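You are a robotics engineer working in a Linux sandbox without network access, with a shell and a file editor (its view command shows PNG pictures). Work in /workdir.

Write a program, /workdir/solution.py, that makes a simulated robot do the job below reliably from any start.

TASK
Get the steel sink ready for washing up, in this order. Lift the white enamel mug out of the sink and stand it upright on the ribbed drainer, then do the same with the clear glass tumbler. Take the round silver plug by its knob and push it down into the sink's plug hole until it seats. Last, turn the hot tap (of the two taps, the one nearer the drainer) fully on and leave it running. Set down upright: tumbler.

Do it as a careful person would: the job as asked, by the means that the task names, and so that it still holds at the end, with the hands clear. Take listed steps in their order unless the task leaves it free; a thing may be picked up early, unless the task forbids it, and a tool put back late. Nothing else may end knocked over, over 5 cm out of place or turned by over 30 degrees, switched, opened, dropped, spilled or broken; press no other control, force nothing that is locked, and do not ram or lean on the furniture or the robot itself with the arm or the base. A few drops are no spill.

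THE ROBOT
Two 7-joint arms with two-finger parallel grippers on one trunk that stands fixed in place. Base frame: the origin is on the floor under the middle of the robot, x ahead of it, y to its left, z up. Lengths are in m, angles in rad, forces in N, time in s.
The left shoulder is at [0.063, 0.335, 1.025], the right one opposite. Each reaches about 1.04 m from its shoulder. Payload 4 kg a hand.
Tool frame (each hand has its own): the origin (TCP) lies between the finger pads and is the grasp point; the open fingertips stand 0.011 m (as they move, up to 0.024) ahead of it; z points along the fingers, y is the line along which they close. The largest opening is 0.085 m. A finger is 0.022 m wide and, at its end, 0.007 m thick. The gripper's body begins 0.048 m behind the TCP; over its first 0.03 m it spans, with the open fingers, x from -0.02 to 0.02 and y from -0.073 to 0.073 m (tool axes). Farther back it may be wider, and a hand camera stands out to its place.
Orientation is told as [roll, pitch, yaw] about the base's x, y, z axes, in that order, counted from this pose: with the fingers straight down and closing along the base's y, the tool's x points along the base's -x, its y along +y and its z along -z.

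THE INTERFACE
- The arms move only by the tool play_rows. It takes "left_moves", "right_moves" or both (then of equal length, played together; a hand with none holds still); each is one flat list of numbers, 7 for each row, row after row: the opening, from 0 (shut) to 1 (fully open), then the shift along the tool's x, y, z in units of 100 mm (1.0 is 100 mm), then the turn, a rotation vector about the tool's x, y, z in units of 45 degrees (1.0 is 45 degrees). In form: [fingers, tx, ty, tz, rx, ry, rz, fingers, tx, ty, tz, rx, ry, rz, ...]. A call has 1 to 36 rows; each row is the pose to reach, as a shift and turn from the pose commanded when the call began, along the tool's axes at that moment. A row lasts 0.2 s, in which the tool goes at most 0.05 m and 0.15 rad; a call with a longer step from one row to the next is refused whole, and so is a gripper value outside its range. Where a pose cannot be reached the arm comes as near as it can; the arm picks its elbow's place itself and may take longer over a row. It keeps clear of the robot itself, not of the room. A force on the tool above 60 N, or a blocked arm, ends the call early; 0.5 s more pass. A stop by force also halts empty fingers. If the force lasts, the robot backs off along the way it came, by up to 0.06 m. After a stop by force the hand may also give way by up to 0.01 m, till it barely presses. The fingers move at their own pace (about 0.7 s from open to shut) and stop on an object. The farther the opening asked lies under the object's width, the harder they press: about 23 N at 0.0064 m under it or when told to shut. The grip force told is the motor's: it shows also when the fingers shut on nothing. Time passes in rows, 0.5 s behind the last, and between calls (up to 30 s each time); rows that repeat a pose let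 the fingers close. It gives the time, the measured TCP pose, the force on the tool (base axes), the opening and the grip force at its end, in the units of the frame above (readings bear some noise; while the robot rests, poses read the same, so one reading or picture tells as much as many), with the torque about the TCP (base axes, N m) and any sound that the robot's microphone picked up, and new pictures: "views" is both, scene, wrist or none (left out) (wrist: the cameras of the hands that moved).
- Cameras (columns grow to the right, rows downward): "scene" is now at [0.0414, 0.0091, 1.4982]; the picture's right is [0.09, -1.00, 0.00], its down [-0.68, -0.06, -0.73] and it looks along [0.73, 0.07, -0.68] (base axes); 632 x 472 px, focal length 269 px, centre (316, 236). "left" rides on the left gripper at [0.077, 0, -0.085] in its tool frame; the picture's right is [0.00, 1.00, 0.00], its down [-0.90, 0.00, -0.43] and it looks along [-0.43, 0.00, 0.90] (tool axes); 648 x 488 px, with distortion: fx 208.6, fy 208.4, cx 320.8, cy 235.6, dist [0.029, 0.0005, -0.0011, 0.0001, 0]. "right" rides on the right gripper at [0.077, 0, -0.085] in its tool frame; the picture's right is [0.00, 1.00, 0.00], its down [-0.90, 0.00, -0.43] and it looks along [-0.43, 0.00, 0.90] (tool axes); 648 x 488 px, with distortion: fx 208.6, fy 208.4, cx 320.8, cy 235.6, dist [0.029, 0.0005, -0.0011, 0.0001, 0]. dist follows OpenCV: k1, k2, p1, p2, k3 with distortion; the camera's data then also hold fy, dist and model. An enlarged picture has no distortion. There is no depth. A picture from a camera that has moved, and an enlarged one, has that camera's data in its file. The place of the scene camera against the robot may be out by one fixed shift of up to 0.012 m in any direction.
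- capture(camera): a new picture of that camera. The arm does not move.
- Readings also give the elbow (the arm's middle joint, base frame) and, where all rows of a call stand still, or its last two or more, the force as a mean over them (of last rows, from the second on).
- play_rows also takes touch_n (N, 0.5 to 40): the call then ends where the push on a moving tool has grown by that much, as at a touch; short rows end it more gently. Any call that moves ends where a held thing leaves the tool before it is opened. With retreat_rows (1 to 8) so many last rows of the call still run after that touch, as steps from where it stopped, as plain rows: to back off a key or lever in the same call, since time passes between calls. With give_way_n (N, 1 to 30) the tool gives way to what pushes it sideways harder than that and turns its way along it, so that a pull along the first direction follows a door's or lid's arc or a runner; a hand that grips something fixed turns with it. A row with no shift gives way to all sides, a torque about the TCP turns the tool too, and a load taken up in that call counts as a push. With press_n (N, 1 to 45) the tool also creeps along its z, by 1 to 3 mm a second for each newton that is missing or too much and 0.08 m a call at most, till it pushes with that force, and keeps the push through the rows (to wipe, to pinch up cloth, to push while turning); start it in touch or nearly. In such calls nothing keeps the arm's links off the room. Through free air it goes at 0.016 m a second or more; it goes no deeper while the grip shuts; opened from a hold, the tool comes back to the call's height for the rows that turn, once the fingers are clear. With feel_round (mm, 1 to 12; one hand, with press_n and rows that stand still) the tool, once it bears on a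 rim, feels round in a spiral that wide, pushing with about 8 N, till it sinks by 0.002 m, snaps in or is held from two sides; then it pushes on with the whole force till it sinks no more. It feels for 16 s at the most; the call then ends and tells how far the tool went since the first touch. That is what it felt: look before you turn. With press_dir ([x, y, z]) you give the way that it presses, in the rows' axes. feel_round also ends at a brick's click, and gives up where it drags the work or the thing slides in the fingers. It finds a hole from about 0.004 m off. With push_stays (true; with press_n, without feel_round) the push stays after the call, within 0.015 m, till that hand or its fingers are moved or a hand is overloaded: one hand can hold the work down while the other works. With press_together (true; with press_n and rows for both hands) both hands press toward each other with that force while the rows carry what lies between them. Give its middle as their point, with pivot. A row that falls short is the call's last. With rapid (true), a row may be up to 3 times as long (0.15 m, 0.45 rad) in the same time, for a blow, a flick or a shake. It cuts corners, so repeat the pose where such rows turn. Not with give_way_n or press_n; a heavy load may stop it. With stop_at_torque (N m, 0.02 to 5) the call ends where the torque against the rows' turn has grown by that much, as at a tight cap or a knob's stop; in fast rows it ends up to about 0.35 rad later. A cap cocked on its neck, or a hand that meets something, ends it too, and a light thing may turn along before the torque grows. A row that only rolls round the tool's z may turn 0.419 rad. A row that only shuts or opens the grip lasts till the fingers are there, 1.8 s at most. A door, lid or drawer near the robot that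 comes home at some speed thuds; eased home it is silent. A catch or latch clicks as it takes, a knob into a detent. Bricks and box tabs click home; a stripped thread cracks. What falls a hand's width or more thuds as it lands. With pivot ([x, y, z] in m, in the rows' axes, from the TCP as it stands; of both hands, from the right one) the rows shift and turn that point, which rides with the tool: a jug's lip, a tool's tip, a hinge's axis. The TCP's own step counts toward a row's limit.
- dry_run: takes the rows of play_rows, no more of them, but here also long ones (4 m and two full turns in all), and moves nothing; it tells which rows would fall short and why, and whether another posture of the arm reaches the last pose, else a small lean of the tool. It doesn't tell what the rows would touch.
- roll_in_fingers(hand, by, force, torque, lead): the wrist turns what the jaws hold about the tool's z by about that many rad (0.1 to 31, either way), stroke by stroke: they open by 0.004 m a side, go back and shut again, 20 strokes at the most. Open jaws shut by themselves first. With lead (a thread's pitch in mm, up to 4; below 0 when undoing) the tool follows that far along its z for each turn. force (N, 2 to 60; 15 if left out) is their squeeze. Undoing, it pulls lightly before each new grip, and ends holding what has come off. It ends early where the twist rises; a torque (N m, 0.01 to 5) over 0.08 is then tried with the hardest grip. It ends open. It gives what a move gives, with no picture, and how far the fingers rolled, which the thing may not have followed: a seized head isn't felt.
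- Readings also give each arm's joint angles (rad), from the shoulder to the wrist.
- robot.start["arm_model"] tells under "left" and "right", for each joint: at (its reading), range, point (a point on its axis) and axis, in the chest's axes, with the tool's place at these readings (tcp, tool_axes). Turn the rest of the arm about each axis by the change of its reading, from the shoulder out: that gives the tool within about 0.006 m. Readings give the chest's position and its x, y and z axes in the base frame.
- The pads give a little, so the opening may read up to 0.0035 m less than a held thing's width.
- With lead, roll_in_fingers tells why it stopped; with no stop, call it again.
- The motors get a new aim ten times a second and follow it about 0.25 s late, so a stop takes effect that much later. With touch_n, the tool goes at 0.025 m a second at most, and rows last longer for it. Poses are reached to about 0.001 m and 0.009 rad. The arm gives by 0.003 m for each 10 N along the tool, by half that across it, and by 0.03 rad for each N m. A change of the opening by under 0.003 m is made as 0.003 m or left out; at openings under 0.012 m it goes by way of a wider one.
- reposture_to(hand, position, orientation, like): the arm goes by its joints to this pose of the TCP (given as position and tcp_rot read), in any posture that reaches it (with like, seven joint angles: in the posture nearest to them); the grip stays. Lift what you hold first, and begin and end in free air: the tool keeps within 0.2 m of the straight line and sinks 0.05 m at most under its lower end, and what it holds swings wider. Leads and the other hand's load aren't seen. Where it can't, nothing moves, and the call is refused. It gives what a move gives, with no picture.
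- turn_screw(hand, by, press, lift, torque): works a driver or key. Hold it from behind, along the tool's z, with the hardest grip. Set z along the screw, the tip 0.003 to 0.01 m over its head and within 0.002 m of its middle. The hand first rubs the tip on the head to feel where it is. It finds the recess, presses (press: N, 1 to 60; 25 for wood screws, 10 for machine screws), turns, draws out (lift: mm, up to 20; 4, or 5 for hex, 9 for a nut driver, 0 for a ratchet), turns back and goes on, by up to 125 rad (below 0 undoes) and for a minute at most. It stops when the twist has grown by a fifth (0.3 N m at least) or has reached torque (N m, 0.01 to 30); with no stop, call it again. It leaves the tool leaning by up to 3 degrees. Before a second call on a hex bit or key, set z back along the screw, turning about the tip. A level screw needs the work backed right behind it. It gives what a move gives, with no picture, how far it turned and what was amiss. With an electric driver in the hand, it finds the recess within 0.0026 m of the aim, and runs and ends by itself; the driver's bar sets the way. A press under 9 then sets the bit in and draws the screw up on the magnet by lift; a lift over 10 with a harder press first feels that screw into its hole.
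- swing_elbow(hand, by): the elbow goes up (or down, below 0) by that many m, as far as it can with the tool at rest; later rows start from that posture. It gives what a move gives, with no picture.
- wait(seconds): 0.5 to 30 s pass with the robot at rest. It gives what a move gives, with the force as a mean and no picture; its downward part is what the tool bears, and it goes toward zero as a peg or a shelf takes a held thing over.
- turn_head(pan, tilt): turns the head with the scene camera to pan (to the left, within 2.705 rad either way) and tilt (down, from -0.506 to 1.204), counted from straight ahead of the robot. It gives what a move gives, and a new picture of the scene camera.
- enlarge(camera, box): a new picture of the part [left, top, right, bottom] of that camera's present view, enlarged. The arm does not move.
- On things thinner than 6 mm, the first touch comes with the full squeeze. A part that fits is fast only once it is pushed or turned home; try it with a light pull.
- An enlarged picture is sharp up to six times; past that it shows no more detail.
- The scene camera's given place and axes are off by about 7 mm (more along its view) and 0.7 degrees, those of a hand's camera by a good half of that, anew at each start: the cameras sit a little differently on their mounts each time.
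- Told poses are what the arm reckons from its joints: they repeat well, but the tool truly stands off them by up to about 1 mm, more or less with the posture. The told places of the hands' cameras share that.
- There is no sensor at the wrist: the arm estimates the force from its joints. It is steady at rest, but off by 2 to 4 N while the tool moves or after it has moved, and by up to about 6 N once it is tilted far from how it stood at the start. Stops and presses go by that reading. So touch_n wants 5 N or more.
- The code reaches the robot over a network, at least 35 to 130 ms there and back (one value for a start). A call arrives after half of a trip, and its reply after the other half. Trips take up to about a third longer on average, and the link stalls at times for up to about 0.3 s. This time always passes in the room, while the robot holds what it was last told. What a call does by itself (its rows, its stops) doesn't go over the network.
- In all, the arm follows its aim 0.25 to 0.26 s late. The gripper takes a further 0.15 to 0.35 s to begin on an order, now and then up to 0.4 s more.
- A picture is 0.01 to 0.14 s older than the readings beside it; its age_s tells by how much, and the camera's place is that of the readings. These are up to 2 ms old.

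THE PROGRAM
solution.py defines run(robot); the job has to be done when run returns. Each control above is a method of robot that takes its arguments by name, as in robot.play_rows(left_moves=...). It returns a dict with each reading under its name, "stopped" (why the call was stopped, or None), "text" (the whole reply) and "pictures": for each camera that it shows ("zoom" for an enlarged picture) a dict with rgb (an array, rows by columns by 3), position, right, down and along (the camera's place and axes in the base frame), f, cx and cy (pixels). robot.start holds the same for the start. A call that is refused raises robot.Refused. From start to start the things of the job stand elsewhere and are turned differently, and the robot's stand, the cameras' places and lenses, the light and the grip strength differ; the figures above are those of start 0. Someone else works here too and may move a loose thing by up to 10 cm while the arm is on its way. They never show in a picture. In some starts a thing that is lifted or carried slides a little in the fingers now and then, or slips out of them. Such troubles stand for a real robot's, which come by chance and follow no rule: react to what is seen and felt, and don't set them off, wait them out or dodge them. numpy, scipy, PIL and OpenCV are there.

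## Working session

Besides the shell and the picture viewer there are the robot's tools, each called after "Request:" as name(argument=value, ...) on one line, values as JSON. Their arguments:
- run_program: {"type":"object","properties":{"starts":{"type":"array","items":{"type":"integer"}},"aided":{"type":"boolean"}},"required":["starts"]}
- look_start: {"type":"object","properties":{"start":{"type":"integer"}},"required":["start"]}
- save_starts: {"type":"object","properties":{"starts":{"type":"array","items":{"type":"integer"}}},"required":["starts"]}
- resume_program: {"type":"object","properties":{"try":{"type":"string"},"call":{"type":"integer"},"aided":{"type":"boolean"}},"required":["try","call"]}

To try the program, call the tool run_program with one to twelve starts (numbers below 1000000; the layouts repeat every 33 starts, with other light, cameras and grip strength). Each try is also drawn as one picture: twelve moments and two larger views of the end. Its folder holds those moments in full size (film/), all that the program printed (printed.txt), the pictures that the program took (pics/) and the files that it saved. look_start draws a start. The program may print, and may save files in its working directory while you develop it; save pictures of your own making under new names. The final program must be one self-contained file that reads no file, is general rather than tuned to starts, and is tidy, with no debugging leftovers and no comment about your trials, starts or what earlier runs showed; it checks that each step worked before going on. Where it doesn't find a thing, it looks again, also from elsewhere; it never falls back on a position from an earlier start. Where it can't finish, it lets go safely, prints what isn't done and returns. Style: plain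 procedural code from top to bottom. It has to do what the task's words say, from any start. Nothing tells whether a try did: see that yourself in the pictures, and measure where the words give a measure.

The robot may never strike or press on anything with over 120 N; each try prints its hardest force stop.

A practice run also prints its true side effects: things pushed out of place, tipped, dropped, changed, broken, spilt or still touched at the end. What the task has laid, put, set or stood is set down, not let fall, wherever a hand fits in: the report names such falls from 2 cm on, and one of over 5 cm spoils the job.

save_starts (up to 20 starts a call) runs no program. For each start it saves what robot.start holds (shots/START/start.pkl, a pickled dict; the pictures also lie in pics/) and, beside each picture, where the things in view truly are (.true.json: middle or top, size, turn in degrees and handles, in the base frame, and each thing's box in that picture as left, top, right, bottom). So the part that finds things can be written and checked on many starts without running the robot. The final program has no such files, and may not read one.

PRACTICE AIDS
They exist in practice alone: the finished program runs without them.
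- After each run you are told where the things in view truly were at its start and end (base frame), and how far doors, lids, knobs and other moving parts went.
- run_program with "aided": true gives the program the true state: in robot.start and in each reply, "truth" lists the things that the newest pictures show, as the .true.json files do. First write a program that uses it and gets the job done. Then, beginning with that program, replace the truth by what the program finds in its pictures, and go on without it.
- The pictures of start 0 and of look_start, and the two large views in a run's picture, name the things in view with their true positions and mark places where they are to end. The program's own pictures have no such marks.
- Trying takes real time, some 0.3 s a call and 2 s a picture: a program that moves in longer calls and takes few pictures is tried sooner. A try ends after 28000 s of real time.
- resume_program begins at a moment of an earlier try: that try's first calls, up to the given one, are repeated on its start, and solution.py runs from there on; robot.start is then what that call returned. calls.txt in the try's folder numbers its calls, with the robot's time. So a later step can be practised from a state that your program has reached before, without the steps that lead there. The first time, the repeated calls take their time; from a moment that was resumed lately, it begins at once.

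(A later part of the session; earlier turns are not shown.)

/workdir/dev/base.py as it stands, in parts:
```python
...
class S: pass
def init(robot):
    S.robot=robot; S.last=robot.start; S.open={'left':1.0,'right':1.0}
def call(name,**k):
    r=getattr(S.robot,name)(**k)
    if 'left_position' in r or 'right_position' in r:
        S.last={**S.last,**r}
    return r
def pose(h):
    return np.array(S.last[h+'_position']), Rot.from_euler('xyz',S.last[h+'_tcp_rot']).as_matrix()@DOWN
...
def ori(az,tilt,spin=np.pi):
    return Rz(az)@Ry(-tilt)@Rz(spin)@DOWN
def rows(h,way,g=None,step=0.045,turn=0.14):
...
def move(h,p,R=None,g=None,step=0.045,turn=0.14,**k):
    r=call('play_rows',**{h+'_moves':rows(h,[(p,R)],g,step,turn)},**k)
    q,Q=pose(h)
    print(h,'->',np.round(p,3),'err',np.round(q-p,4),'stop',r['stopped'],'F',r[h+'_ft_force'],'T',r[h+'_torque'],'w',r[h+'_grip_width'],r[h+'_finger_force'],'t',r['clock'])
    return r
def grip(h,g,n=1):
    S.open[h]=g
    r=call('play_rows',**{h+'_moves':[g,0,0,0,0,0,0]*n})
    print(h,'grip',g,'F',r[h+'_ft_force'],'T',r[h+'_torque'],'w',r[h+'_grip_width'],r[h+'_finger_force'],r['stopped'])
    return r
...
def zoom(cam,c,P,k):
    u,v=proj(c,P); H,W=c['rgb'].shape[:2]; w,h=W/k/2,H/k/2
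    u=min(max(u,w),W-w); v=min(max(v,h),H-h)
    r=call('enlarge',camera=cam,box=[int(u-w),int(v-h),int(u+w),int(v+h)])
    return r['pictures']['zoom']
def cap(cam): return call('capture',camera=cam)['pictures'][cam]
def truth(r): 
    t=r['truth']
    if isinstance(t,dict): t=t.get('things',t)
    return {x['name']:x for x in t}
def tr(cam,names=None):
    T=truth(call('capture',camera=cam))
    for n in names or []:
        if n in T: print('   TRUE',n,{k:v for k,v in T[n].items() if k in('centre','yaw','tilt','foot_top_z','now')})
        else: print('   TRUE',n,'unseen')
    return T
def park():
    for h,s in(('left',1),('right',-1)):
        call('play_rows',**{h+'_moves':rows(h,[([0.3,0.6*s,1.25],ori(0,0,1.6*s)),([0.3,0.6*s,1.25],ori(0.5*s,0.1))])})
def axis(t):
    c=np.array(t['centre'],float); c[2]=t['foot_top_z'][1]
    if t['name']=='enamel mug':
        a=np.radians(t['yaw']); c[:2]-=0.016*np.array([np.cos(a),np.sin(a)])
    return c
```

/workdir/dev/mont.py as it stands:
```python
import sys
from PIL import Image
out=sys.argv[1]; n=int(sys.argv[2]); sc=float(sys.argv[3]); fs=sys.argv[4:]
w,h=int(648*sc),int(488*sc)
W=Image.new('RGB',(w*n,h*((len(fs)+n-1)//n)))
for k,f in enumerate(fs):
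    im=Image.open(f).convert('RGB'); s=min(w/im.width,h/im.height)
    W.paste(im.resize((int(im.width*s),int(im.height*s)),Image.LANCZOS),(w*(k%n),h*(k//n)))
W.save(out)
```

```bash
cd /workdir; grep -E "=====|TRUE|grip|stop [^N]|^\[|^\{" $(ls -d runs/* | tail -1)/printed.txt | cut -c1-230
```

```text
===== enamel mug 0.44
   TRUE enamel mug {'centre': [0.789, -0.281, 0.657], 'yaw': -101.0, 'tilt': 0, 'foot_top_z': [0.617, 0.697]}
right grip 0 F [0.4, 0.8, 2.2] T [-0.13, 0.41, 0.04] w 0.0 18.1 None
   TRUE enamel mug {'centre': [0.714, -0.249, 0.664], 'yaw': -92.0, 'tilt': 44, 'foot_top_z': [0.585, 0.743]}
   TRUE enamel mug {'centre': [0.664, -0.207, 0.657], 'yaw': -133.0, 'tilt': 0, 'foot_top_z': [0.617, 0.697]}
[1.4, -0.5, 0.3] [0.11, 0.45, -0.04]
   TRUE enamel mug {'centre': [0.664, -0.207, 0.657], 'yaw': -133.0, 'tilt': 0, 'foot_top_z': [0.617, 0.697]}
   TRUE enamel mug {'centre': [0.664, -0.207, 0.657], 'yaw': -133.0, 'tilt': 0, 'foot_top_z': [0.617, 0.697]}
{'stopped': None, 'clock': 32.7, 'head pan, tilt': [0.094, 0.749]} clock: 32.7
left_grip_width: 0.0853
right grip 0.4 F [2.5, -2.1, -0.5] T [0.31, 0.31, 0.02] w 0.034 0.0 None
   TRUE enamel mug {'centre': [0.664, -0.207, 0.657], 'yaw': -133.0, 'tilt': 0, 'foot_top_z': [0.617, 0.697]}
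===== enamel mug 0.6
   TRUE enamel mug {'centre': [0.664, -0.207, 0.657], 'yaw': -133.0, 'tilt': 0, 'foot_top_z': [0.617, 0.697]}
right grip 0 F [-0.3, 0.9, 1.5] T [-0.22, -0.03, 0.08] w 0.0125 22.2 None
   TRUE enamel mug {'centre': [0.663, -0.199, 0.657], 'yaw': -134.0, 'tilt': 2, 'foot_top_z': [0.616, 0.699]}
   TRUE enamel mug {'centre': [0.662, -0.198, 0.749], 'yaw': -133.0, 'tilt': 4, 'foot_top_z': [0.705, 0.794]}
[0.3, -1.4, -1.3] [0.2, 0.0, 0.18]
   TRUE enamel mug {'centre': [0.663, -0.199, 0.752], 'yaw': -133.0, 'tilt': 3, 'foot_top_z': [0.708, 0.796]}
right -> [ 0.675 -0.154  0.667] err [0.0007 0.001  0.0158] stop stopped in row 7 (right hand): the force on the tool changed by as much as was asked; the commanded pose now lies on the row's line, as far along as the tool got F [0
   TRUE enamel mug {'centre': [0.666, -0.199, 0.659], 'yaw': -131.0, 'tilt': 5, 'foot_top_z': [0.613, 0.704]}
{'stopped': "stopped in row 7 (right hand): the force on the tool changed by as much as was asked; the commanded pose now lies on the row's line, as far along as the tool got", 'clock': 55.3, 'head pan, tilt': [0.094, 0.749], 'sto
left_grip_width: 0.0853
right grip 0.4 F [-1.1, -1.4, 0.2] T [0.15, -0.01, 0.09] w 0.0344 0.1 None
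   TRUE enamel mug {'centre': [0.669, -0.199, 0.657], 'yaw': -125.0, 'tilt': 0, 'foot_top_z': [0.617, 0.697]}
===== enamel mug 0.15
   TRUE enamel mug {'centre': [0.669, -0.199, 0.657], 'yaw': -125.0, 'tilt': 0, 'foot_top_z': [0.617, 0.697]}
right grip 0 F [-0.3, -0.6, 3.4] T [-0.23, -0.08, -0.1] w 0.0056 22.0 None
   TRUE enamel mug {'centre': [0.67, -0.195, 0.657], 'yaw': -125.0, 'tilt': 1, 'foot_top_z': [0.616, 0.699]}
   TRUE enamel mug {'centre': [0.669, -0.193, 0.754], 'yaw': -125.0, 'tilt': 2, 'foot_top_z': [0.712, 0.797]}
[0.6, 0.2, -1.2] [0.07, 0.06, -0.2]
   TRUE enamel mug {'centre': [0.671, -0.194, 0.754], 'yaw': -126.0, 'tilt': 5, 'foot_top_z': [0.708, 0.8]}
right -> [ 0.678 -0.145  0.667] err [0.0002 0.0002 0.0134] stop stopped in row 6 (right hand): the force on the tool changed by as much as was asked; the commanded pose now lies on the row's line, as far along as the tool got F [-
   TRUE enamel mug {'centre': [0.671, -0.194, 0.659], 'yaw': -126.0, 'tilt': 5, 'foot_top_z': [0.612, 0.705]}
{'stopped': "stopped in row 6 (right hand): the force on the tool changed by as much as was asked; the commanded pose now lies on the row's line, as far along as the tool got", 'clock': 77.3, 'head pan, tilt': [0.094, 0.749], 'sto
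left_grip_width: 0.0853
right grip 0.4 F [0.2, -1.3, 2.0] T [0.27, 0.16, -0.12] w 0.034 0.1 None
   TRUE enamel mug {'centre': [0.675, -0.194, 0.657], 'yaw': -123.0, 'tilt': 0, 'foot_top_z': [0.617, 0.697]}
===== tumbler 0
   TRUE tumbler {'centre': [0.586, -0.375, 0.663], 'yaw': -20.0, 'tilt': 0, 'foot_top_z': [0.617, 0.709]}
right grip 0 F [0.7, -3.5, 5.0] T [0.15, 0.06, -0.28] w 0.0052 21.1 None
   TRUE tumbler {'centre': [0.587, -0.372, 0.664], 'yaw': -19.0, 'tilt': 2, 'foot_top_z': [0.617, 0.711]}
   TRUE tumbler {'centre': [0.586, -0.371, 0.759], 'yaw': -19.0, 'tilt': 4, 'foot_top_z': [0.71, 0.809]}
[-0.7, -1.2, -1.0] [0.3, 0.04, -0.07]
   TRUE tumbler {'centre': [0.587, -0.37, 0.76], 'yaw': -19.0, 'tilt': 4, 'foot_top_z': [0.711, 0.809]}
right -> [ 0.586 -0.337  0.679] err [0.0003 0.0005 0.013 ] stop stopped in row 8 (right hand): the force on the tool changed by as much as was asked; the commanded pose now lies on the row's line, as far along as the tool got F [-
   TRUE tumbler {'centre': [0.587, -0.371, 0.665], 'yaw': -19.0, 'tilt': 3, 'foot_top_z': [0.616, 0.713]}
{'stopped': "stopped in row 8 (right hand): the force on the tool changed by as much as was asked; the commanded pose now lies on the row's line, as far along as the tool got", 'clock': 96.8, 'head pan, tilt': [0.094, 0.749], 'sto
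left_grip_width: 0.0853
right grip 0.4 F [-1.6, -1.4, -0.3] T [0.28, -0.27, -0.05] w 0.034 0.0 None
   TRUE tumbler {'centre': [0.587, -0.371, 0.663], 'yaw': -19.0, 'tilt': 0, 'foot_top_z': [0.617, 0.709]}
===== tumbler 0.15
   TRUE tumbler {'centre': [0.587, -0.371, 0.663], 'yaw': -19.0, 'tilt': 0, 'foot_top_z': [0.617, 0.709]}
right grip 0 F [0.8, 0.2, 2.5] T [-0.22, 0.19, -0.12] w 0.006 22.6 None
   TRUE tumbler {'centre': [0.59, -0.368, 0.664], 'yaw': -17.0, 'tilt': 2, 'foot_top_z': [0.617, 0.711]}
   TRUE tumbler {'centre': [0.589, -0.367, 0.76], 'yaw': -17.0, 'tilt': 3, 'foot_top_z': [0.712, 0.808]}
[0.6, -0.2, -0.9] [0.17, 0.26, -0.21]
   TRUE tumbler {'centre': [0.59, -0.365, 0.762], 'yaw': -17.0, 'tilt': 3, 'foot_top_z': [0.714, 0.81]}
right -> [ 0.587 -0.333  0.679] err [ 0.0011 -0.0001  0.0114] stop stopped in row 8 (right hand): the force on the tool changed by as much as was asked; the commanded pose now lies on the row's line, as far along as the tool got F
   TRUE tumbler {'centre': [0.59, -0.367, 0.664], 'yaw': -17.0, 'tilt': 2, 'foot_top_z': [0.617, 0.711]}
{'stopped': "stopped in row 8 (right hand): the force on the tool changed by as much as was asked; the commanded pose now lies on the row's line, as far along as the tool got", 'clock': 117.0, 'head pan, tilt': [0.094, 0.749], 'st
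left_grip_width: 0.0853
right grip 0.4 F [0.2, -1.7, -0.6] T [0.18, -0.06, -0.07] w 0.034 0.1 None
   TRUE tumbler {'centre': [0.59, -0.367, 0.663], 'yaw': -16.0, 'tilt': 0, 'foot_top_z': [0.617, 0.709]}
===== tumbler 0.44
   TRUE tumbler {'centre': [0.59, -0.367, 0.663], 'yaw': -16.0, 'tilt': 0, 'foot_top_z': [0.617, 0.709]}
right grip 0 F [0.3, 0.2, 2.3] T [0.31, -0.23, 0.01] w 0.0099 22.9 None
   TRUE tumbler {'centre': [0.594, -0.366, 0.663], 'yaw': -17.0, 'tilt': 1, 'foot_top_z': [0.617, 0.71]}
   TRUE tumbler {'centre': [0.594, -0.368, 0.761], 'yaw': -17.0, 'tilt': 3, 'foot_top_z': [0.712, 0.81]}
[1.6, -0.6, -1.4] [0.39, -0.05, 0.0]
   TRUE tumbler {'centre': [0.594, -0.371, 0.762], 'yaw': -13.0, 'tilt': 7, 'foot_top_z': [0.71, 0.814]}
right -> [ 0.628 -0.367  0.679] err [0.0014 0.0001 0.0149] stop stopped in row 7 (right hand): the force on the tool changed by as much as was asked; the commanded pose now lies on the row's line, as far along as the tool got F [-
   TRUE tumbler {'centre': [0.596, -0.371, 0.667], 'yaw': -13.0, 'tilt': 7, 'foot_top_z': [0.615, 0.719]}
{'stopped': "stopped in row 7 (right hand): the force on the tool changed by as much as was asked; the commanded pose now lies on the row's line, as far along as the tool got", 'clock': 138.8, 'head pan, tilt': [0.094, 0.749], 'st
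left_grip_width: 0.0853
right grip 0.4 F [-1.7, 0.0, 0.8] T [0.13, -0.32, 0.05] w 0.0336 0.0 None
   TRUE tumbler {'centre': [0.595, -0.371, 0.663], 'yaw': -5.0, 'tilt': 0, 'foot_top_z': [0.617, 0.709]}
```

```bash
cd /workdir; sed -n 1,8p runs/004_start0/printed.txt | cut -c1-200; sed -n 1,12p runs/004_start0/calls.txt | tr '\n' ';'; cat dev/base.py > solution.py; cat >> solution.py <<'E'
def run(robot):
    init(robot)
    T=truth(robot.start); park()
    h='right'
    move(h,[0.65,-0.228,1.1],ori(0.1,0.44))
    n='enamel mug'
    T=tr(h,[n]); R=ori(0,0.44)
    g=axis(T[n])+[0,0.041,-0.02]
    for z in (0.3,0.25,0.2,0.15,0.1,0.07,0.045):
        call('play_rows',right_moves=rows(h,[(g+[0,0,z],R)],0.5)); print(z,S.last['clock'],end=''); tr(h,[n])
E
```

```text
right -> [ 0.65  -0.228  1.1  ] err [-0.0007  0.0006 -0.0026] stop None F [0.7, -1.5, 1.0] T [0.13, 0.17, 0.1] w 0.0853 0.0 t 15.1
===== enamel mug 0.44
   TRUE enamel mug {'centre': [0.789, -0.281, 0.657], 'yaw': -101.0, 'tilt': 0, 'foot_top_z': [0.617, 0.697]}
right -> [ 0.792 -0.224  0.777] err [ 0.0014 -0.0006  0.003 ] stop None F [-0.5, -0.1, 1.0] T [0.12, 0.06, -0.09] w 0.0424 0.1 t 17.4
right -> [ 0.792 -0.224  0.677] err [-0.0012  0.0005 -0.0002] stop None F [0.3, 0.1, 3.1] T [-0.08, 0.58, 0.11] w 0.0424 0.0 t 19.2
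right grip 0 F [0.4, 0.8, 2.2] T [-0.13, 0.41, 0.04] w 0.0 18.1 None
   TRUE enamel mug {'centre': [0.714, -0.249, 0.664], 'yaw': -92.0, 'tilt': 44, 'foot_top_z': [0.585, 0.743]}
right -> [ 0.792 -0.224  0.777] err [-0.0007 -0.0001 -0.002 ] stop None F [0.9, -0.8, -1.5] T [0.07, 0.12, -0.02] w 0.0 18.5 t 23.1
1 6.1 s play_rows;2 12.1 s play_rows;3 15.1 s play_rows;4 15.2 s capture;5 17.4 s play_rows;6 19.2 s play_rows;7 21.2 s play_rows;8 21.3 s capture;9 23.1 s play_rows;10 23.2 s capture;11 24.2 s play_rows;12 25.1 s play_rows;
```

Request:
run_program(starts=[0], aided=true)

```text
start 0: the program ran to its end; ended at 25 s after 18 calls; force stops 0; side effects: none; picture: runs/005_start0/film.png
truly, at the start (base frame, m): enamel mug middle [0.789, -0.281, 0.657], turned -101.0 degrees; catering sink drainer top [0.725, 0.345, 0.895], turned -90.0 degrees; tumbler middle [0.586, -0.375, 0.663], turned -20.0 degrees; plug middle [0.668, 0.269, 0.908], turned -82.0 degrees; catering sink plug hole top [0.73, -0.228, 0.617], turned -90.0 degrees; hot tap head middle [0.99, -0.138, 1.073], turned to 0.0 degrees (shut 0.0, open 85.0)
truly, at the end (base frame, m): enamel mug middle [0.789, -0.281, 0.657], turned -101.0 degrees; catering sink drainer top [0.725, 0.345, 0.895], turned -90.0 degrees; tumbler middle [0.586, -0.375, 0.663], turned -20.0 degrees; plug middle [0.668, 0.269, 0.908], turned -82.0 degrees; catering sink plug hole top [0.73, -0.228, 0.617], turned -90.0 degrees; hot tap head middle [0.99, -0.138, 1.073], turned to 0.0 degrees (shut 0.0, open 85.0); cold tap head middle [0.99, -0.318, 1.073], turned to 0.0 degrees (shut 0.0, open 85.0)
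truly, parts that move: hot tap head turns from 0 (shut) to 85 (open) degrees: 0 at the start, 0 to 0 on the way, 0 at the end; cold tap head turns from 0 (shut) to 85 (open) degrees: 0 at the start, 0 to 0 on the way, 0 at the end
right -> [ 0.65  -0.228  1.1  ] err [-0.0007  0.0006 -0.0026] stop None F [0.7, -1.5, 1.0] T [0.13, 0.17, 0.1] w 0.0853 0.0 t 15.1
   TRUE enamel mug {'centre': [0.789, -0.281, 0.657], 'yaw': -101.0, 'tilt': 0, 'foot_top_z': [0.617, 0.697]}
0.3 17.5   TRUE enamel mug {'centre': [0.789, -0.281, 0.657], 'yaw': -101.0, 'tilt': 0, 'foot_top_z': [0.617, 0.697]}
0.25 19.3   TRUE enamel mug {'centre': [0.789, -0.281, 0.657], 'yaw': -101.0, 'tilt': 0, 'foot_top_z': [0.617, 0.697]}
0.2 20.4   TRUE enamel mug {'centre': [0.789, -0.281, 0.657], 'yaw': -101.0, 'tilt': 0, 'foot_top_z': [0.617, 0.697]}
0.15 21.4   TRUE enamel mug {'centre': [0.789, -0.281, 0.657], 'yaw': -101.0, 'tilt': 0, 'foot_top_z': [0.617, 0.697]}
0.1 22.5   TRUE enamel mug {'centre': [0.789, -0.281, 0.657], 'yaw': -101.0, 'tilt': 0, 'foot_top_z': [0.617, 0.697]}
0.07 23.5   TRUE enamel mug {'centre': [0.789, -0.281, 0.657], 'yaw': -101.0, 'tilt': 0, 'foot_top_z': [0.617, 0.697]}
0.045 24.5   TRUE enamel mug {'centre': [0.789, -0.281, 0.657], 'yaw': -101.0, 'tilt': 0, 'foot_top_z': [0.617, 0.697]}
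```

```bash
cd /workdir; cat dev/base.py > solution.py; cat >> solution.py <<'E'
def run(robot):
    init(robot)
    h='right'; n='enamel mug'
    tr(h,[n])
    for g in (0.4,0.3,0.2,0.14,0):
        grip(h,g); tr(h,[n])
E
```

```text
(no output)
```

Request:
resume_program(try="004_start0", call=6, aided=true)

```text
start 0: the program ran to its end; ended at 26 s after 11 calls; force stops 0; side effects: dirty mug tipped; dirty mug is still touched; picture: runs/006_start0/film.png
truly, at the start (base frame, m): enamel mug middle [0.789, -0.281, 0.657], turned -101.0 degrees; catering sink drainer top [0.725, 0.345, 0.895], turned -90.0 degrees; tumbler middle [0.586, -0.375, 0.663], turned -20.0 degrees; plug middle [0.668, 0.269, 0.908], turned -82.0 degrees; catering sink plug hole top [0.73, -0.228, 0.617], turned -90.0 degrees; hot tap head middle [0.99, -0.138, 1.073], turned to 0.0 degrees (shut 0.0, open 85.0)
truly, at the end (base frame, m): enamel mug middle [0.714, -0.249, 0.664], turned -93.0 degrees; catering sink drainer top [0.725, 0.345, 0.895], turned -90.0 degrees; tumbler middle [0.586, -0.375, 0.663], turned -20.0 degrees; plug middle [0.668, 0.269, 0.908], turned -82.0 degrees; catering sink plug hole top [0.73, -0.228, 0.617], turned -90.0 degrees; hot tap head middle [0.99, -0.138, 1.073], turned to 0.0 degrees (shut 0.0, open 85.0)
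truly, parts that move: hot tap head turns from 0 (shut) to 85 (open) degrees: 0 at the start, 0 to 0 on the way, 0 at the end; cold tap head turns from 0 (shut) to 85 (open) degrees: 0 at the start, 0 to 0 on the way, 0 at the end
   TRUE enamel mug {'centre': [0.713, -0.25, 0.664], 'yaw': -97.0, 'tilt': 45, 'foot_top_z': [0.584, 0.743]}
right grip 0.4 F [0.6, -0.1, 3.2] T [-0.05, 0.62, 0.1] w 0.0344 0.2 None
   TRUE enamel mug {'centre': [0.713, -0.25, 0.664], 'yaw': -97.0, 'tilt': 45, 'foot_top_z': [0.584, 0.743]}
right grip 0.3 F [1.1, 0.3, 3.6] T [-0.13, 0.71, 0.07] w 0.0252 0.0 None
   TRUE enamel mug {'centre': [0.713, -0.25, 0.664], 'yaw': -97.0, 'tilt': 45, 'foot_top_z': [0.585, 0.743]}
right grip 0.2 F [0.2, 0.1, 2.7] T [-0.11, 0.56, 0.05] w 0.0172 0.2 None
   TRUE enamel mug {'centre': [0.714, -0.25, 0.664], 'yaw': -98.0, 'tilt': 45, 'foot_top_z': [0.584, 0.743]}
right grip 0.14 F [0.0, -0.3, 2.1] T [0.0, 0.41, 0.07] w 0.0125 0.0 None
   TRUE enamel mug {'centre': [0.713, -0.25, 0.664], 'yaw': -96.0, 'tilt': 45, 'foot_top_z': [0.585, 0.743]}
right grip 0 F [0.4, 0.0, 1.6] T [-0.01, 0.32, 0.1] w 0.0 17.1 None
   TRUE enamel mug {'centre': [0.714, -0.249, 0.664], 'yaw': -93.0, 'tilt': 45, 'foot_top_z': [0.585, 0.743]}
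```

```bash
cd /workdir; cat dev/base.py > solution.py; cat >> solution.py <<'E'
def run(robot):
    init(robot)
    h='right'; n='enamel mug'
    tr(h,[n]); p,R=pose(h)
    for z in (0.02,0.04,0.06,0.07,0.08,0.09,0.1):
        call('play_rows',right_moves=rows(h,[(p-[0,0,z],R)],0.5)); print(z,S.last['clock'],S.last['right_ft_force'],end=''); tr(h,[n])
E
```

```text
(no output)
```

Request:
resume_program(try="004_start0", call=5, aided=true)

```text
start 0: the program ran to its end; ended at 24 s after 15 calls; force stops 0; side effects: dirty mug is still touched; dirty mug was dragged, not carried; picture: runs/007_start0/film.png
truly, at the start (base frame, m): enamel mug middle [0.789, -0.281, 0.657], turned -101.0 degrees; catering sink drainer top [0.725, 0.345, 0.895], turned -90.0 degrees; tumbler middle [0.586, -0.375, 0.663], turned -20.0 degrees; plug middle [0.668, 0.269, 0.908], turned -82.0 degrees; catering sink plug hole top [0.73, -0.228, 0.617], turned -90.0 degrees; hot tap head middle [0.99, -0.138, 1.073], turned to 0.0 degrees (shut 0.0, open 85.0)
truly, at the end (base frame, m): enamel mug middle [0.731, -0.239, 0.657], turned -101.0 degrees; catering sink drainer top [0.725, 0.345, 0.895], turned -90.0 degrees; tumbler middle [0.586, -0.375, 0.663], turned -20.0 degrees; plug middle [0.668, 0.269, 0.908], turned -82.0 degrees; catering sink plug hole top [0.73, -0.228, 0.617], turned -90.0 degrees; hot tap head middle [0.99, -0.138, 1.073], turned to 0.0 degrees (shut 0.0, open 85.0); cold tap head middle [0.99, -0.318, 1.073], turned to 0.0 degrees (shut 0.0, open 85.0)
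truly, parts that move: hot tap head turns from 0 (shut) to 85 (open) degrees: 0 at the start, 0 to 0 on the way, 0 at the end; cold tap head turns from 0 (shut) to 85 (open) degrees: 0 at the start, 0 to 0 on the way, 0 at the end
   TRUE enamel mug {'centre': [0.789, -0.281, 0.657], 'yaw': -101.0, 'tilt': 0, 'foot_top_z': [0.617, 0.697]}
0.02 18.2 [-0.5, -2.2, -0.4]   TRUE enamel mug {'centre': [0.789, -0.281, 0.657], 'yaw': -101.0, 'tilt': 0, 'foot_top_z': [0.617, 0.697]}
0.04 19.1 [-0.4, 0.2, -0.1]   TRUE enamel mug {'centre': [0.741, -0.245, 0.657], 'yaw': -101.0, 'tilt': 0, 'foot_top_z': [0.617, 0.697]}
0.06 20.1 [0.5, -0.1, -0.8]   TRUE enamel mug {'centre': [0.732, -0.238, 0.657], 'yaw': -101.0, 'tilt': 0, 'foot_top_z': [0.617, 0.697]}
0.07 21.0 [-0.3, -0.6, -0.4]   TRUE enamel mug {'centre': [0.732, -0.238, 0.657], 'yaw': -101.0, 'tilt': 0, 'foot_top_z': [0.617, 0.697]}
0.08 22.0 [1.2, 0.7, -0.3]   TRUE enamel mug {'centre': [0.732, -0.238, 0.657], 'yaw': -101.0, 'tilt': 0, 'foot_top_z': [0.617, 0.697]}
0.09 22.9 [-0.2, -1.7, -1.2]   TRUE enamel mug {'centre': [0.732, -0.238, 0.657], 'yaw': -101.0, 'tilt': 0, 'foot_top_z': [0.617, 0.697]}
0.1 23.7 [-0.2, -0.2, 1.7]   TRUE enamel mug {'centre': [0.731, -0.239, 0.657], 'yaw': -101.0, 'tilt': 0, 'foot_top_z': [0.617, 0.697]}
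```

```bash
cd /workdir; cat dev/base.py > solution.py; cat >> solution.py <<'E'
def run(robot):
    init(robot)
    T=truth(robot.start); park()
    h='right'; n='plug'
    p=np.array(T[n]['centre']); p[2]=0.895; R=ori(0.5,0)
    move(h,[0.5,-0.1,1.15],R)
    move(h,p+[0,0,0.07],R,g=0.5)
    call('wait',seconds=1)
    p=np.array(tr(h,[n])[n]['centre']); p[2]=0.895
    move(h,p+[0,0,0.07],R,g=0.5)
    move(h,p+[0,0,0.037],R,step=0.01)
    grip(h,0); tr(h,[n])
    move(h,p+[0,0,0.15],R); tr(h,[n])
    H=np.array(T['catering sink plug hole']['top']); R=ori(0.1,0)
    move(h,[H[0]-0.03,H[1],1.05],R)
    move(h,H+[0,0,0.06],R); tr(h,[n]); zoom(h,cap(h),H,3)
    move(h,H+[0,0,0.02],R,step=0.004,touch_n=6); tr(h,[n])
    for f in (10,20,30,45):
        r=call('play_rows',right_moves=[0,0,0,0,0,0,0]*6,press_n=f)
        print(f,r['stopped'],r[h+'_position'],r[h+'_ft_force'],r[h+'_grip_width'],[l for l in r['text'].split('\n') if not l.startswith(('left','right','chest','head','clock'))]); tr(h,[n])
    grip(h,0.5); move(h,H+[0,0,0.08],R); tr(h,[n]); zoom(h,cap(h),H,5)
    move(h,[0.7,H[1],1.1],ori(0.1,0.3),g=0)
    n='hot tap head'; C=np.array(T[n]['handles'][0]); R=ori(0,1.15)
    def tcp(a,r=0.027):
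        u=np.array([-np.cos(a),-np.sin(a),0]); t=np.array([np.sin(a),-np.cos(a),0])
        return C+u*r-t*0.004+[0,0.007,0]-R[:,2]*0.024
    move(h,tcp(0)+[-0.06,0.008,0.02],R); zoom(h,cap(h),C,3)
    move(h,tcp(0,0.022)+[0,0.008,0],R,touch_n=8)
    for a in range(0,125,12):
        move(h,tcp(np.radians(a)),R); tr(h,[n])
        if a in(0,48,84): zoom(h,cap(h),C,3)
    move(h,tcp(1.4)+[-0.06,0,0.0],R); tr(h,[n]); zoom(h,cap(h),C,3)
    move(h,[0.6,-0.45,1.2],ori(0,0.6))
    zoom('scene',cap('scene'),[0.85,H[1],0.85],2.5)
E
```

```text
(no output)
```

Request:
run_program(starts=[13], aided=true)

```text
start 13: the program ran to its end; ended at 69 s after 72 calls; force stops 1, the hardest at 79 N; side effects: none; picture: runs/008_start13/film.png
truly, at the start (base frame, m): enamel mug middle [0.716, -0.101, 0.657], turned 164.0 degrees; catering sink drainer top [0.725, 0.295, 0.895], turned -90.0 degrees; tumbler middle [0.704, -0.48, 0.663], turned 89.0 degrees; plug middle [0.511, 0.097, 0.908], turned 175.0 degrees; catering sink plug hole top [0.73, -0.278, 0.617], turned -90.0 degrees; hot tap head middle [0.99, -0.188, 1.073], turned to 0.0 degrees (shut 0.0, open 85.0)
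truly, at the end (base frame, m): enamel mug middle [0.716, -0.101, 0.657], turned 164.0 degrees; catering sink drainer top [0.725, 0.295, 0.895], turned -90.0 degrees; tumbler middle [0.704, -0.48, 0.663], turned 89.0 degrees; plug middle [0.731, -0.279, 0.63], turned 152.0 degrees; catering sink plug hole top [0.73, -0.278, 0.617], turned -90.0 degrees; hot tap head middle [0.99, -0.188, 1.073], turned to 85.0 degrees (shut 0.0, open 85.0); cold tap head middle [0.99, -0.368, 1.073], turned to 0.0 degrees (shut 0.0, open 85.0)
truly, parts that move: hot tap head turns from 0 (shut) to 85 (open) degrees: 0 at the start, 0 to 85 on the way, 85 at the end; cold tap head turns from 0 (shut) to 85 (open) degrees: 0 at the start, 0 to 0 on the way, 0 at the end
 'now': 0.4}
right -> [ 0.941 -0.183  1.086] err [-0.0022  0.0045  0.0016] stop None F [-5.0, 6.9, 2.0] T [-0.53, 0.13, -0.56] w 0.0 15.9 t 56.5
   TRUE hot tap head {'centre': [0.99, -0.188, 1.073], 'now': 4.7}
right -> [ 0.942 -0.188  1.086] err [-0.0018  0.0015  0.0014] stop None F [-14.4, 7.8, 5.8] T [-0.35, 0.34, 0.18] w 0.0 15.7 t 57.4
   TRUE hot tap head {'centre': [0.99, -0.188, 1.073], 'now': 17.3}
right -> [ 0.944 -0.194  1.086] err [ 0.0001 -0.0022  0.0014] stop None F [-14.6, 6.9, 5.7] T [-0.21, 0.02, 0.04] w 0.0 15.5 t 58.2
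   TRUE hot tap head {'centre': [0.99, -0.188, 1.073], 'now': 35.5}
right -> [ 0.947 -0.198  1.086] err [ 0.0002 -0.0019  0.0014] stop None F [-16.0, 5.6, 6.7] T [-0.22, 0.17, 0.18] w 0.0 15.8 t 59.0
   TRUE hot tap head {'centre': [0.99, -0.188, 1.073], 'now': 47.1}
right -> [ 0.951 -0.202  1.086] err [-0.0003 -0.001   0.0013] stop None F [-15.8, 4.5, 8.2] T [-0.3, 0.2, -0.07] w 0.0 16.3 t 60.0
   TRUE hot tap head {'centre': [0.99, -0.188, 1.073], 'now': 57.5}
right -> [ 0.956 -0.205  1.086] err [ 0.0009 -0.0021  0.0013] stop None F [-16.4, 4.5, 8.9] T [-0.29, 0.09, -0.08] w 0.0 16.5 t 60.8
   TRUE hot tap head {'centre': [0.99, -0.188, 1.073], 'now': 74.0}
right -> [ 0.961 -0.207  1.086] err [-0.0009 -0.0013  0.0014] stop None F [-17.9, 1.2, 9.9] T [-0.29, 0.18, 0.17] w 0.0 16.2 t 61.7
   TRUE hot tap head {'centre': [0.99, -0.188, 1.073], 'now': 82.8}
right -> [ 0.967 -0.208  1.086] err [-0.0055 -0.0009  0.0015] stop None F [-32.6, 0.2, 11.7] T [-0.33, 0.26, 0.19] w 0.0 11.4 t 62.6
   TRUE hot tap head {'centre': [0.99, -0.188, 1.073], 'now': 85.0}
right -> [ 0.973 -0.208  1.086] err [-0.011  -0.0012  0.0016] stop None F [-60.0, -2.4, 13.0] T [-0.4, 0.34, -0.04] w 0.0 12.1 t 63.5
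   TRUE hot tap head {'centre': [0.99, -0.188, 1.073], 'now': 85.0}
right -> [ 0.978 -0.206  1.086] err [-0.0171 -0.0016  0.0007] stop stopped in row 1 (right hand): the force on the tool passed its limit at 79 N (the readings are from after the stop); the commanded pose is now the measured one F [-17.2, 1.4, 3.7] T [-0.27, 0.16, -0.07] w 0.0 16.1 t 64.4
   TRUE hot tap head {'centre': [0.99, -0.188, 1.073], 'now': 85.0}
right -> [ 0.9   -0.207  1.086] err [ 0.0033 -0.0019 -0.0015] stop None F [-4.8, 0.3, 2.8] T [-0.17, 0.15, 0.08] w 0.0 16.0 t 65.4
   TRUE hot tap head {'centre': [0.99, -0.188, 1.073], 'now': 85.0}
right -> [ 0.6  -0.45  1.2 ] err [ 0.0012 -0.0007  0.0003] stop None F [-2.7, 1.3, 1.7] T [-0.21, -0.12, -0.1] w 0.0 16.1 t 68.7
```

```bash
cd /workdir; D=$(ls -d runs/* | tail -1); sed -e "s/the force on the tool changed.*tool got//" -e "s/{'centre': \[0.99.*'now'//" $D/printed.txt | tail -n +5 | head -44 | cut -c1-200;  python3 dev/mont.py view/a.png 4 0.65 $D/pics/*zoom.png
```

```text
right -> [0.511 0.097 0.932] err [-0.0002 -0.0004 -0.001 ] stop None F [-0.6, 0.2, 0.9] T [0.07, -0.11, 0.0] w 0.0423 0.1 t 22.3
right grip 0 F [-0.8, 1.2, 0.8] T [-0.03, -0.18, -0.06] w 0.02 22.2 None
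   TRUE plug {'centre': [0.511, 0.096, 0.909], 'yaw': 175.0, 'tilt': 0, 'foot_top_z': [0.895, 0.922]}
right -> [0.511 0.097 1.045] err [-0.0004  0.0012 -0.0014] stop None F [-0.3, 0.1, 0.6] T [0.11, -0.02, -0.05] w 0.02 21.5 t 26.1
   TRUE plug {'centre': [0.511, 0.098, 1.02], 'yaw': 175.0, 'tilt': 0, 'foot_top_z': [1.007, 1.034]}
right -> [ 0.7   -0.278  1.05 ] err [ 0.001  -0.0008  0.0006] stop None F [-0.8, -0.4, -0.2] T [0.15, -0.25, 0.08] w 0.02 21.7 t 28.8
right -> [ 0.73  -0.278  0.677] err [0.0004 0.0006 0.0007] stop None F [-0.2, 0.9, -0.8] T [-0.08, -0.03, 0.02] w 0.02 21.8 t 31.9
   TRUE plug {'centre': [0.731, -0.277, 0.655], 'yaw': 152.0, 'tilt': 0, 'foot_top_z': [0.641, 0.668]}
right -> [ 0.73  -0.278  0.637] err [ 0.0011 -0.0003  0.0168] stop stopped in row 9 (right hand):  F [-0.7, 0.4, 1.7] T [0.01, -0.1, 0.08] w 0.02 21.8 t 34.5
   TRUE plug {'centre': [0.732, -0.279, 0.631], 'yaw': 152.0, 'tilt': 0, 'foot_top_z': [0.617, 0.644]}
10 None [0.7311, -0.2782, 0.6538] [-3.2, -1.0, 10.2] 0.02 []
   TRUE plug {'centre': [0.732, -0.279, 0.63], 'yaw': 152.0, 'tilt': 0, 'foot_top_z': [0.617, 0.644]}
20 None [0.733, -0.2782, 0.6475] [-5.8, 0.0, 16.6] 0.02 []
   TRUE plug {'centre': [0.732, -0.279, 0.63], 'yaw': 152.0, 'tilt': 0, 'foot_top_z': [0.617, 0.644]}
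30 None [0.7331, -0.2782, 0.6474] [-11.2, -0.6, 29.6] 0.02 []
   TRUE plug {'centre': [0.732, -0.279, 0.63], 'yaw': 152.0, 'tilt': 0, 'foot_top_z': [0.617, 0.644]}
45 None [0.7331, -0.2782, 0.6474] [-19.8, -1.4, 45.2] 0.02 []
   TRUE plug {'centre': [0.732, -0.279, 0.63], 'yaw': 152.0, 'tilt': 0, 'foot_top_z': [0.617, 0.644]}
right grip 0.5 F [-1.0, 1.7, 1.5] T [-0.19, -0.15, 0.02] w 0.0428 0.0 None
right -> [ 0.73  -0.278  0.697] err [-0.0026  0.0006 -0.03  ] stop None F [-0.1, 1.1, 0.3] T [-0.07, -0.08, -0.01] w 0.0428 0.1 t 45.2
   TRUE plug {'centre': [0.731, -0.279, 0.63], 'yaw': 152.0, 'tilt': 0, 'foot_top_z': [0.617, 0.644]}
right -> [ 0.7   -0.278  1.1  ] err [0.0002 0.0003 0.0008] stop None F [-0.3, 0.2, 0.0] T [-0.1, 0.01, 0.01] w 0.0 15.9 t 48.0
right -> [ 0.881 -0.169  1.106] err [-0.0001 -0.0003 -0.0014] stop None F [-6.4, 0.1, 2.9] T [-0.19, 0.07, 0.2] w 0.0 15.9 t 50.7
right -> [ 0.946 -0.169  1.086] err [-0.0007  0.0014  0.0009] stop None F [-5.0, 0.6, 3.2] T [-0.25, 0.09, -0.04] w 0.0 16.2 t 54.8
right -> [ 0.941 -0.177  1.086] err [0.0001 0.0048 0.0006] stop None F [-3.2, 3.4, 2.9] T [-0.23, 0.22, 0.24] w 0.0 16.1 t 55.6
   TRUE hot tap head : 0.4}
right -> [ 0.941 -0.183  1.086] err [-0.0022  0.0045  0.0016] stop None F [-5.0, 6.9, 2.0] T [-0.53, 0.13, -0.56] w 0.0 15.9 t 56.5
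   TRUE hot tap head : 4.7}
right -> [ 0.942 -0.188  1.086] err [-0.0018  0.0015  0.0014] stop None F [-14.4, 7.8, 5.8] T [-0.35, 0.34, 0.18] w 0.0 15.7 t 57.4
   TRUE hot tap head : 17.3}
right -> [ 0.944 -0.194  1.086] err [ 0.0001 -0.0022  0.0014] stop None F [-14.6, 6.9, 5.7] T [-0.21, 0.02, 0.04] w 0.0 15.5 t 58.2
   TRUE hot tap head : 35.5}
right -> [ 0.947 -0.198  1.086] err [ 0.0002 -0.0019  0.0014] stop None F [-16.0, 5.6, 6.7] T [-0.22, 0.17, 0.18] w 0.0 15.8 t 59.0
   TRUE hot tap head : 47.1}
right -> [ 0.951 -0.202  1.086] err [-0.0003 -0.001   0.0013] stop None F [-15.8, 4.5, 8.2] T [-0.3, 0.2, -0.07] w 0.0 16.3 t 60.0
   TRUE hot tap head : 57.5}
right -> [ 0.956 -0.205  1.086] err [ 0.0009 -0.0021  0.0013] stop None F [-16.4, 4.5, 8.9] T [-0.29, 0.09, -0.08] w 0.0 16.5 t 60.8
   TRUE hot tap head : 74.0}
right -> [ 0.961 -0.207  1.086] err [-0.0009 -0.0013  0.0014] stop None F [-17.9, 1.2, 9.9] T [-0.29, 0.18, 0.17] w 0.0 16.2 t 61.7
   TRUE hot tap head : 82.8}
right -> [ 0.967 -0.208  1.086] err [-0.0055 -0.0009  0.0015] stop None F [-32.6, 0.2, 11.7] T [-0.33, 0.26, 0.19] w 0.0 11.4 t 62.6
   TRUE hot tap head : 85.0}
right -> [ 0.973 -0.208  1.086] err [-0.011  -0.0012  0.0016] stop None F [-60.0, -2.4, 13.0] T [-0.4, 0.34, -0.04] w 0.0 12.1 t 63.5
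   TRUE hot tap head : 85.0}
```

View /workdir/view/a.png

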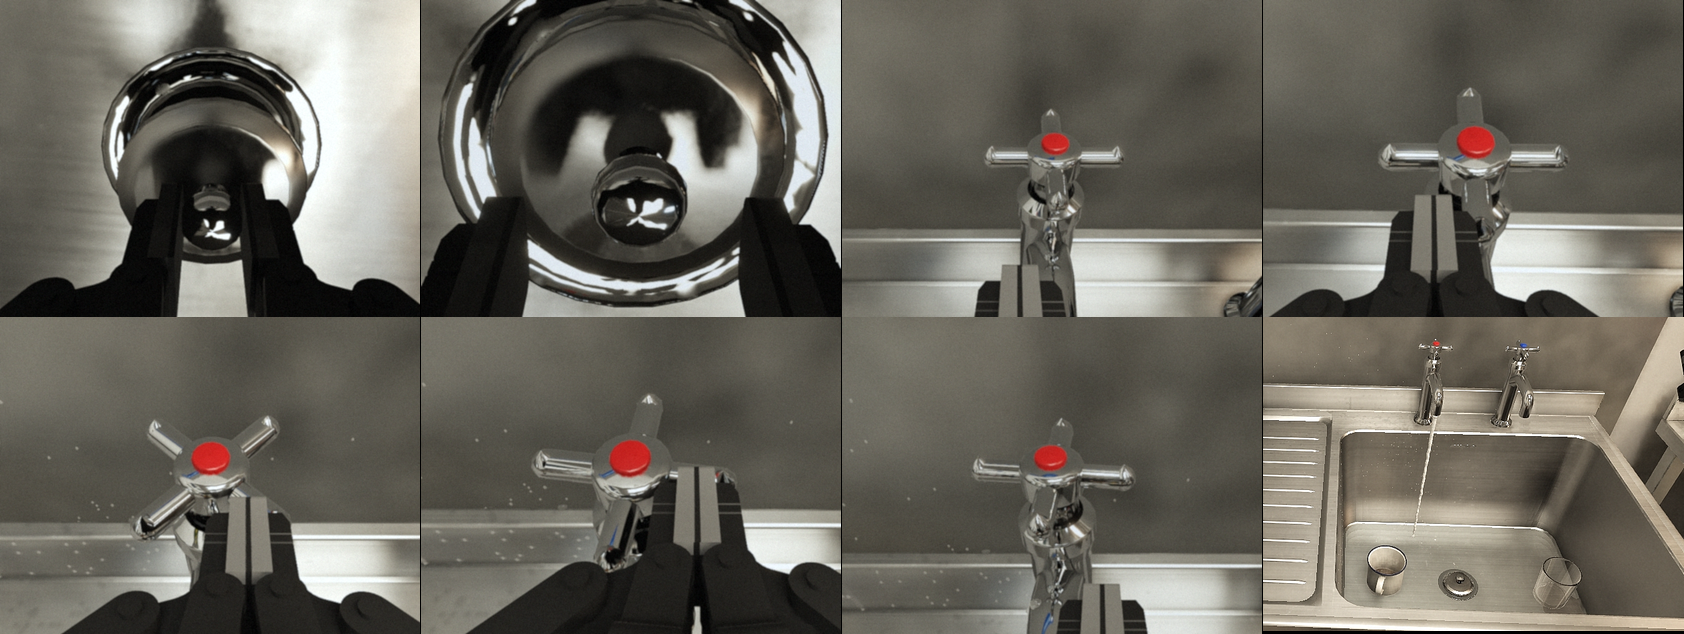

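```bash
cd /workdir; sed -n 12,18p runs/008_start13/calls.txt | tr '\n' ';'; cat dev/base.py > solution.py; cat >> solution.py <<'E'
def show(t,r,h='right'):
    print(t,(r['stopped'] or '')[:200],r[h+'_position'],r[h+'_ft_force'],r[h+'_grip_width'],[l for l in r['text'].split('\n') if not l.startswith(('left','right','chest','head','clock','stopped'))]); tr(h,['plug'])
def run(robot):
    init(robot); h='right'; S.open[h]=0
    p,R=pose(h)
    show('down',call('play_rows',right_moves=rows(h,[([0.7288,-0.2778,0.656],R),([0.7288,-0.2778,0.64],R)],step=0.002),touch_n=6))
    show('feel',call('play_rows',right_moves=[0,0,0,0,0,0,0]*10,press_n=40,feel_round=5))
    show('wait',call('wait',seconds=1))
    for k in range(4):
        show('pull',call('play_rows',right_moves=[0,0,0,-0.02,0,0,0]*3))
E
```

```text
12 26.2 s capture;13 28.8 s play_rows;14 31.9 s play_rows;15 32.0 s capture;16 32.1 s capture;17 32.1 s enlarge;18 34.5 s play_rows;
```

Request:
resume_program(try="008_start13", call=14, aided=true)

```text
start 13: the program ran to its end; ended at 59 s after 14 calls; force stops 0; side effects: sink drain1 plug is still touched; picture: runs/009_start13/film.png
truly, at the start (base frame, m): enamel mug middle [0.716, -0.101, 0.657], turned 164.0 degrees; catering sink drainer top [0.725, 0.295, 0.895], turned -90.0 degrees; tumbler middle [0.704, -0.48, 0.663], turned 89.0 degrees; plug middle [0.511, 0.097, 0.908], turned 175.0 degrees; catering sink plug hole top [0.73, -0.278, 0.617], turned -90.0 degrees; hot tap head middle [0.99, -0.188, 1.073], turned to 0.0 degrees (shut 0.0, open 85.0)
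truly, at the end (base frame, m): enamel mug middle [0.716, -0.101, 0.657], turned 164.0 degrees; catering sink drainer top [0.725, 0.295, 0.895], turned -90.0 degrees; tumbler middle [0.704, -0.48, 0.663], turned 89.0 degrees; plug middle [0.723, -0.28, 0.632], turned 149.0 degrees; catering sink plug hole top [0.73, -0.278, 0.617], turned -90.0 degrees; hot tap head middle [0.99, -0.188, 1.073], turned to 0.0 degrees (shut 0.0, open 85.0)
truly, parts that move: hot tap head turns from 0 (shut) to 85 (open) degrees: 0 at the start, 0 to 0 on the way, 0 at the end; cold tap head turns from 0 (shut) to 85 (open) degrees: 0 at the start, 0 to 0 on the way, 0 at the end
down stopped in row 15 (right hand): the force on the tool changed by as much as was asked; the commanded pose now lies on the row's line, as far along as the tool got [0.7295, -0.2786, 0.6536] [-0.6, 0.5, 1.2] 0.02 []
   TRUE plug {'centre': [0.73, -0.279, 0.631], 'yaw': 152.0, 'tilt': 0, 'foot_top_z': [0.617, 0.644]}
feel  [0.7259, -0.282, 0.6489] [-0.1, -2.1, 7.8] 0.0196 ['the right tool went since the first touch: [-0.0037, -0.0035, -0.0049]']
   TRUE plug {'centre': [0.726, -0.282, 0.63], 'yaw': 149.0, 'tilt': 0, 'foot_top_z': [0.617, 0.644]}
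wait  [0.7259, -0.2819, 0.6489] [-0.2, -2.3, 8.1] 0.0196 []
   TRUE plug {'centre': [0.726, -0.282, 0.63], 'yaw': 149.0, 'tilt': 0, 'foot_top_z': [0.617, 0.644]}
pull  [0.7259, -0.2819, 0.6488] [0.9, -2.0, 5.3] 0.0196 []
   TRUE plug {'centre': [0.726, -0.282, 0.63], 'yaw': 149.0, 'tilt': 0, 'foot_top_z': [0.617, 0.644]}
pull  [0.7243, -0.2809, 0.6487] [0.2, -1.5, 3.7] 0.0196 []
   TRUE plug {'centre': [0.725, -0.281, 0.631], 'yaw': 149.0, 'tilt': 0, 'foot_top_z': [0.617, 0.644]}
pull  [0.7232, -0.2797, 0.6488] [-0.1, -0.2, 0.9] 0.0196 []
   TRUE plug {'centre': [0.723, -0.28, 0.631], 'yaw': 149.0, 'tilt': 0, 'foot_top_z': [0.617, 0.644]}
pull  [0.7232, -0.2797, 0.6506] [-0.4, 0.1, -0.3] 0.0196 []
   TRUE plug {'centre': [0.723, -0.28, 0.632], 'yaw': 149.0, 'tilt': 0, 'foot_top_z': [0.619, 0.646]}
```

```bash
cd /workdir; cat dev/base.py > solution.py; cat >> solution.py <<'E'
def show(t,r,h='right'):
    T=truth(call('capture',camera=h))['plug']
    print(t,(r['stopped'] or '')[:30],r[h+'_position'],r[h+'_ft_force'],r[h+'_grip_width'],[l for l in r['text'].split('\n') if not l.startswith(('left','right','chest','head','clock','stopped'))],T['centre'],T['foot_top_z'])
def run(robot):
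    init(robot); h='right'; S.open[h]=0
    p,R=pose(h)
    show('down',call('play_rows',right_moves=rows(h,[([0.7288,-0.2774,0.656],R),([0.7288,-0.2774,0.64],R)],step=0.002),touch_n=6))
    show('press',call('play_rows',right_moves=[0,0,0,0,0,0,0]*15,press_n=45))
    show('wait',call('wait',seconds=1))
    for k in range(8):
        show('pull',call('play_rows',right_moves=[0,0,0,-0.03,0,0,0]*3))
E
```

```text
(no output)
```

Request:
resume_program(try="008_start13", call=14, aided=true)

```text
start 13: the program ran to its end; ended at 51 s after 22 calls; force stops 0; side effects: sink drain1 plug is still touched; picture: runs/010_start13/film.png
truly, at the start (base frame, m): enamel mug middle [0.716, -0.101, 0.657], turned 164.0 degrees; catering sink drainer top [0.725, 0.295, 0.895], turned -90.0 degrees; tumbler middle [0.704, -0.48, 0.663], turned 89.0 degrees; plug middle [0.511, 0.097, 0.908], turned 175.0 degrees; catering sink plug hole top [0.73, -0.278, 0.617], turned -90.0 degrees; hot tap head middle [0.99, -0.188, 1.073], turned to 0.0 degrees (shut 0.0, open 85.0)
truly, at the end (base frame, m): enamel mug middle [0.716, -0.101, 0.657], turned 164.0 degrees; catering sink drainer top [0.725, 0.295, 0.895], turned -90.0 degrees; tumbler middle [0.704, -0.48, 0.663], turned 89.0 degrees; plug middle [0.73, -0.278, 0.63], turned 152.0 degrees; catering sink plug hole top [0.73, -0.278, 0.617], turned -90.0 degrees; hot tap head middle [0.99, -0.188, 1.073], turned to 0.0 degrees (shut 0.0, open 85.0)
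truly, parts that move: hot tap head turns from 0 (shut) to 85 (open) degrees: 0 at the start, 0 to 0 on the way, 0 at the end
down stopped in row 15 (right hand) [0.7292, -0.2782, 0.6536] [-0.9, 0.7, 1.0] 0.02 [] [0.73, -0.278, 0.631] [0.617, 0.644]
press  [0.7316, -0.2777, 0.6474] [-20.7, -2.0, 45.0] 0.02 [] [0.73, -0.278, 0.63] [0.617, 0.644]
wait  [0.7316, -0.2777, 0.6474] [-21.1, -2.3, 44.1] 0.02 [] [0.73, -0.278, 0.63] [0.617, 0.644]
pull  [0.7316, -0.2777, 0.6474] [-19.4, -2.1, 41.0] 0.02 [] [0.73, -0.278, 0.63] [0.617, 0.644]
pull  [0.7315, -0.2777, 0.6474] [-16.2, -1.8, 36.7] 0.02 [] [0.73, -0.278, 0.63] [0.617, 0.644]
pull  [0.7315, -0.2777, 0.6474] [-14.3, -1.7, 31.7] 0.02 [] [0.73, -0.278, 0.63] [0.617, 0.644]
pull  [0.7315, -0.2777, 0.6475] [-11.2, -1.7, 26.3] 0.02 [] [0.73, -0.278, 0.63] [0.617, 0.644]
pull  [0.7315, -0.2777, 0.6475] [-9.2, -1.3, 22.3] 0.02 [] [0.73, -0.278, 0.63] [0.617, 0.644]
pull  [0.7315, -0.2777, 0.6475] [-6.1, -0.8, 18.1] 0.02 [] [0.73, -0.278, 0.63] [0.617, 0.644]
pull  [0.7315, -0.2777, 0.6475] [-3.5, -0.5, 13.6] 0.02 [] [0.73, -0.278, 0.63] [0.617, 0.644]
pull  [0.7315, -0.2777, 0.6475] [-1.1, -0.6, 8.8] 0.02 [] [0.73, -0.278, 0.63] [0.617, 0.644]
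```

```bash
cd /workdir; sed -i "s/    for k in range(8):/    show('up',call('play_rows',right_moves=[0,0,0,-0.27,0,0,0]*3))\n    for k in range(5):/" solution.py
```

```text
(no output)
```

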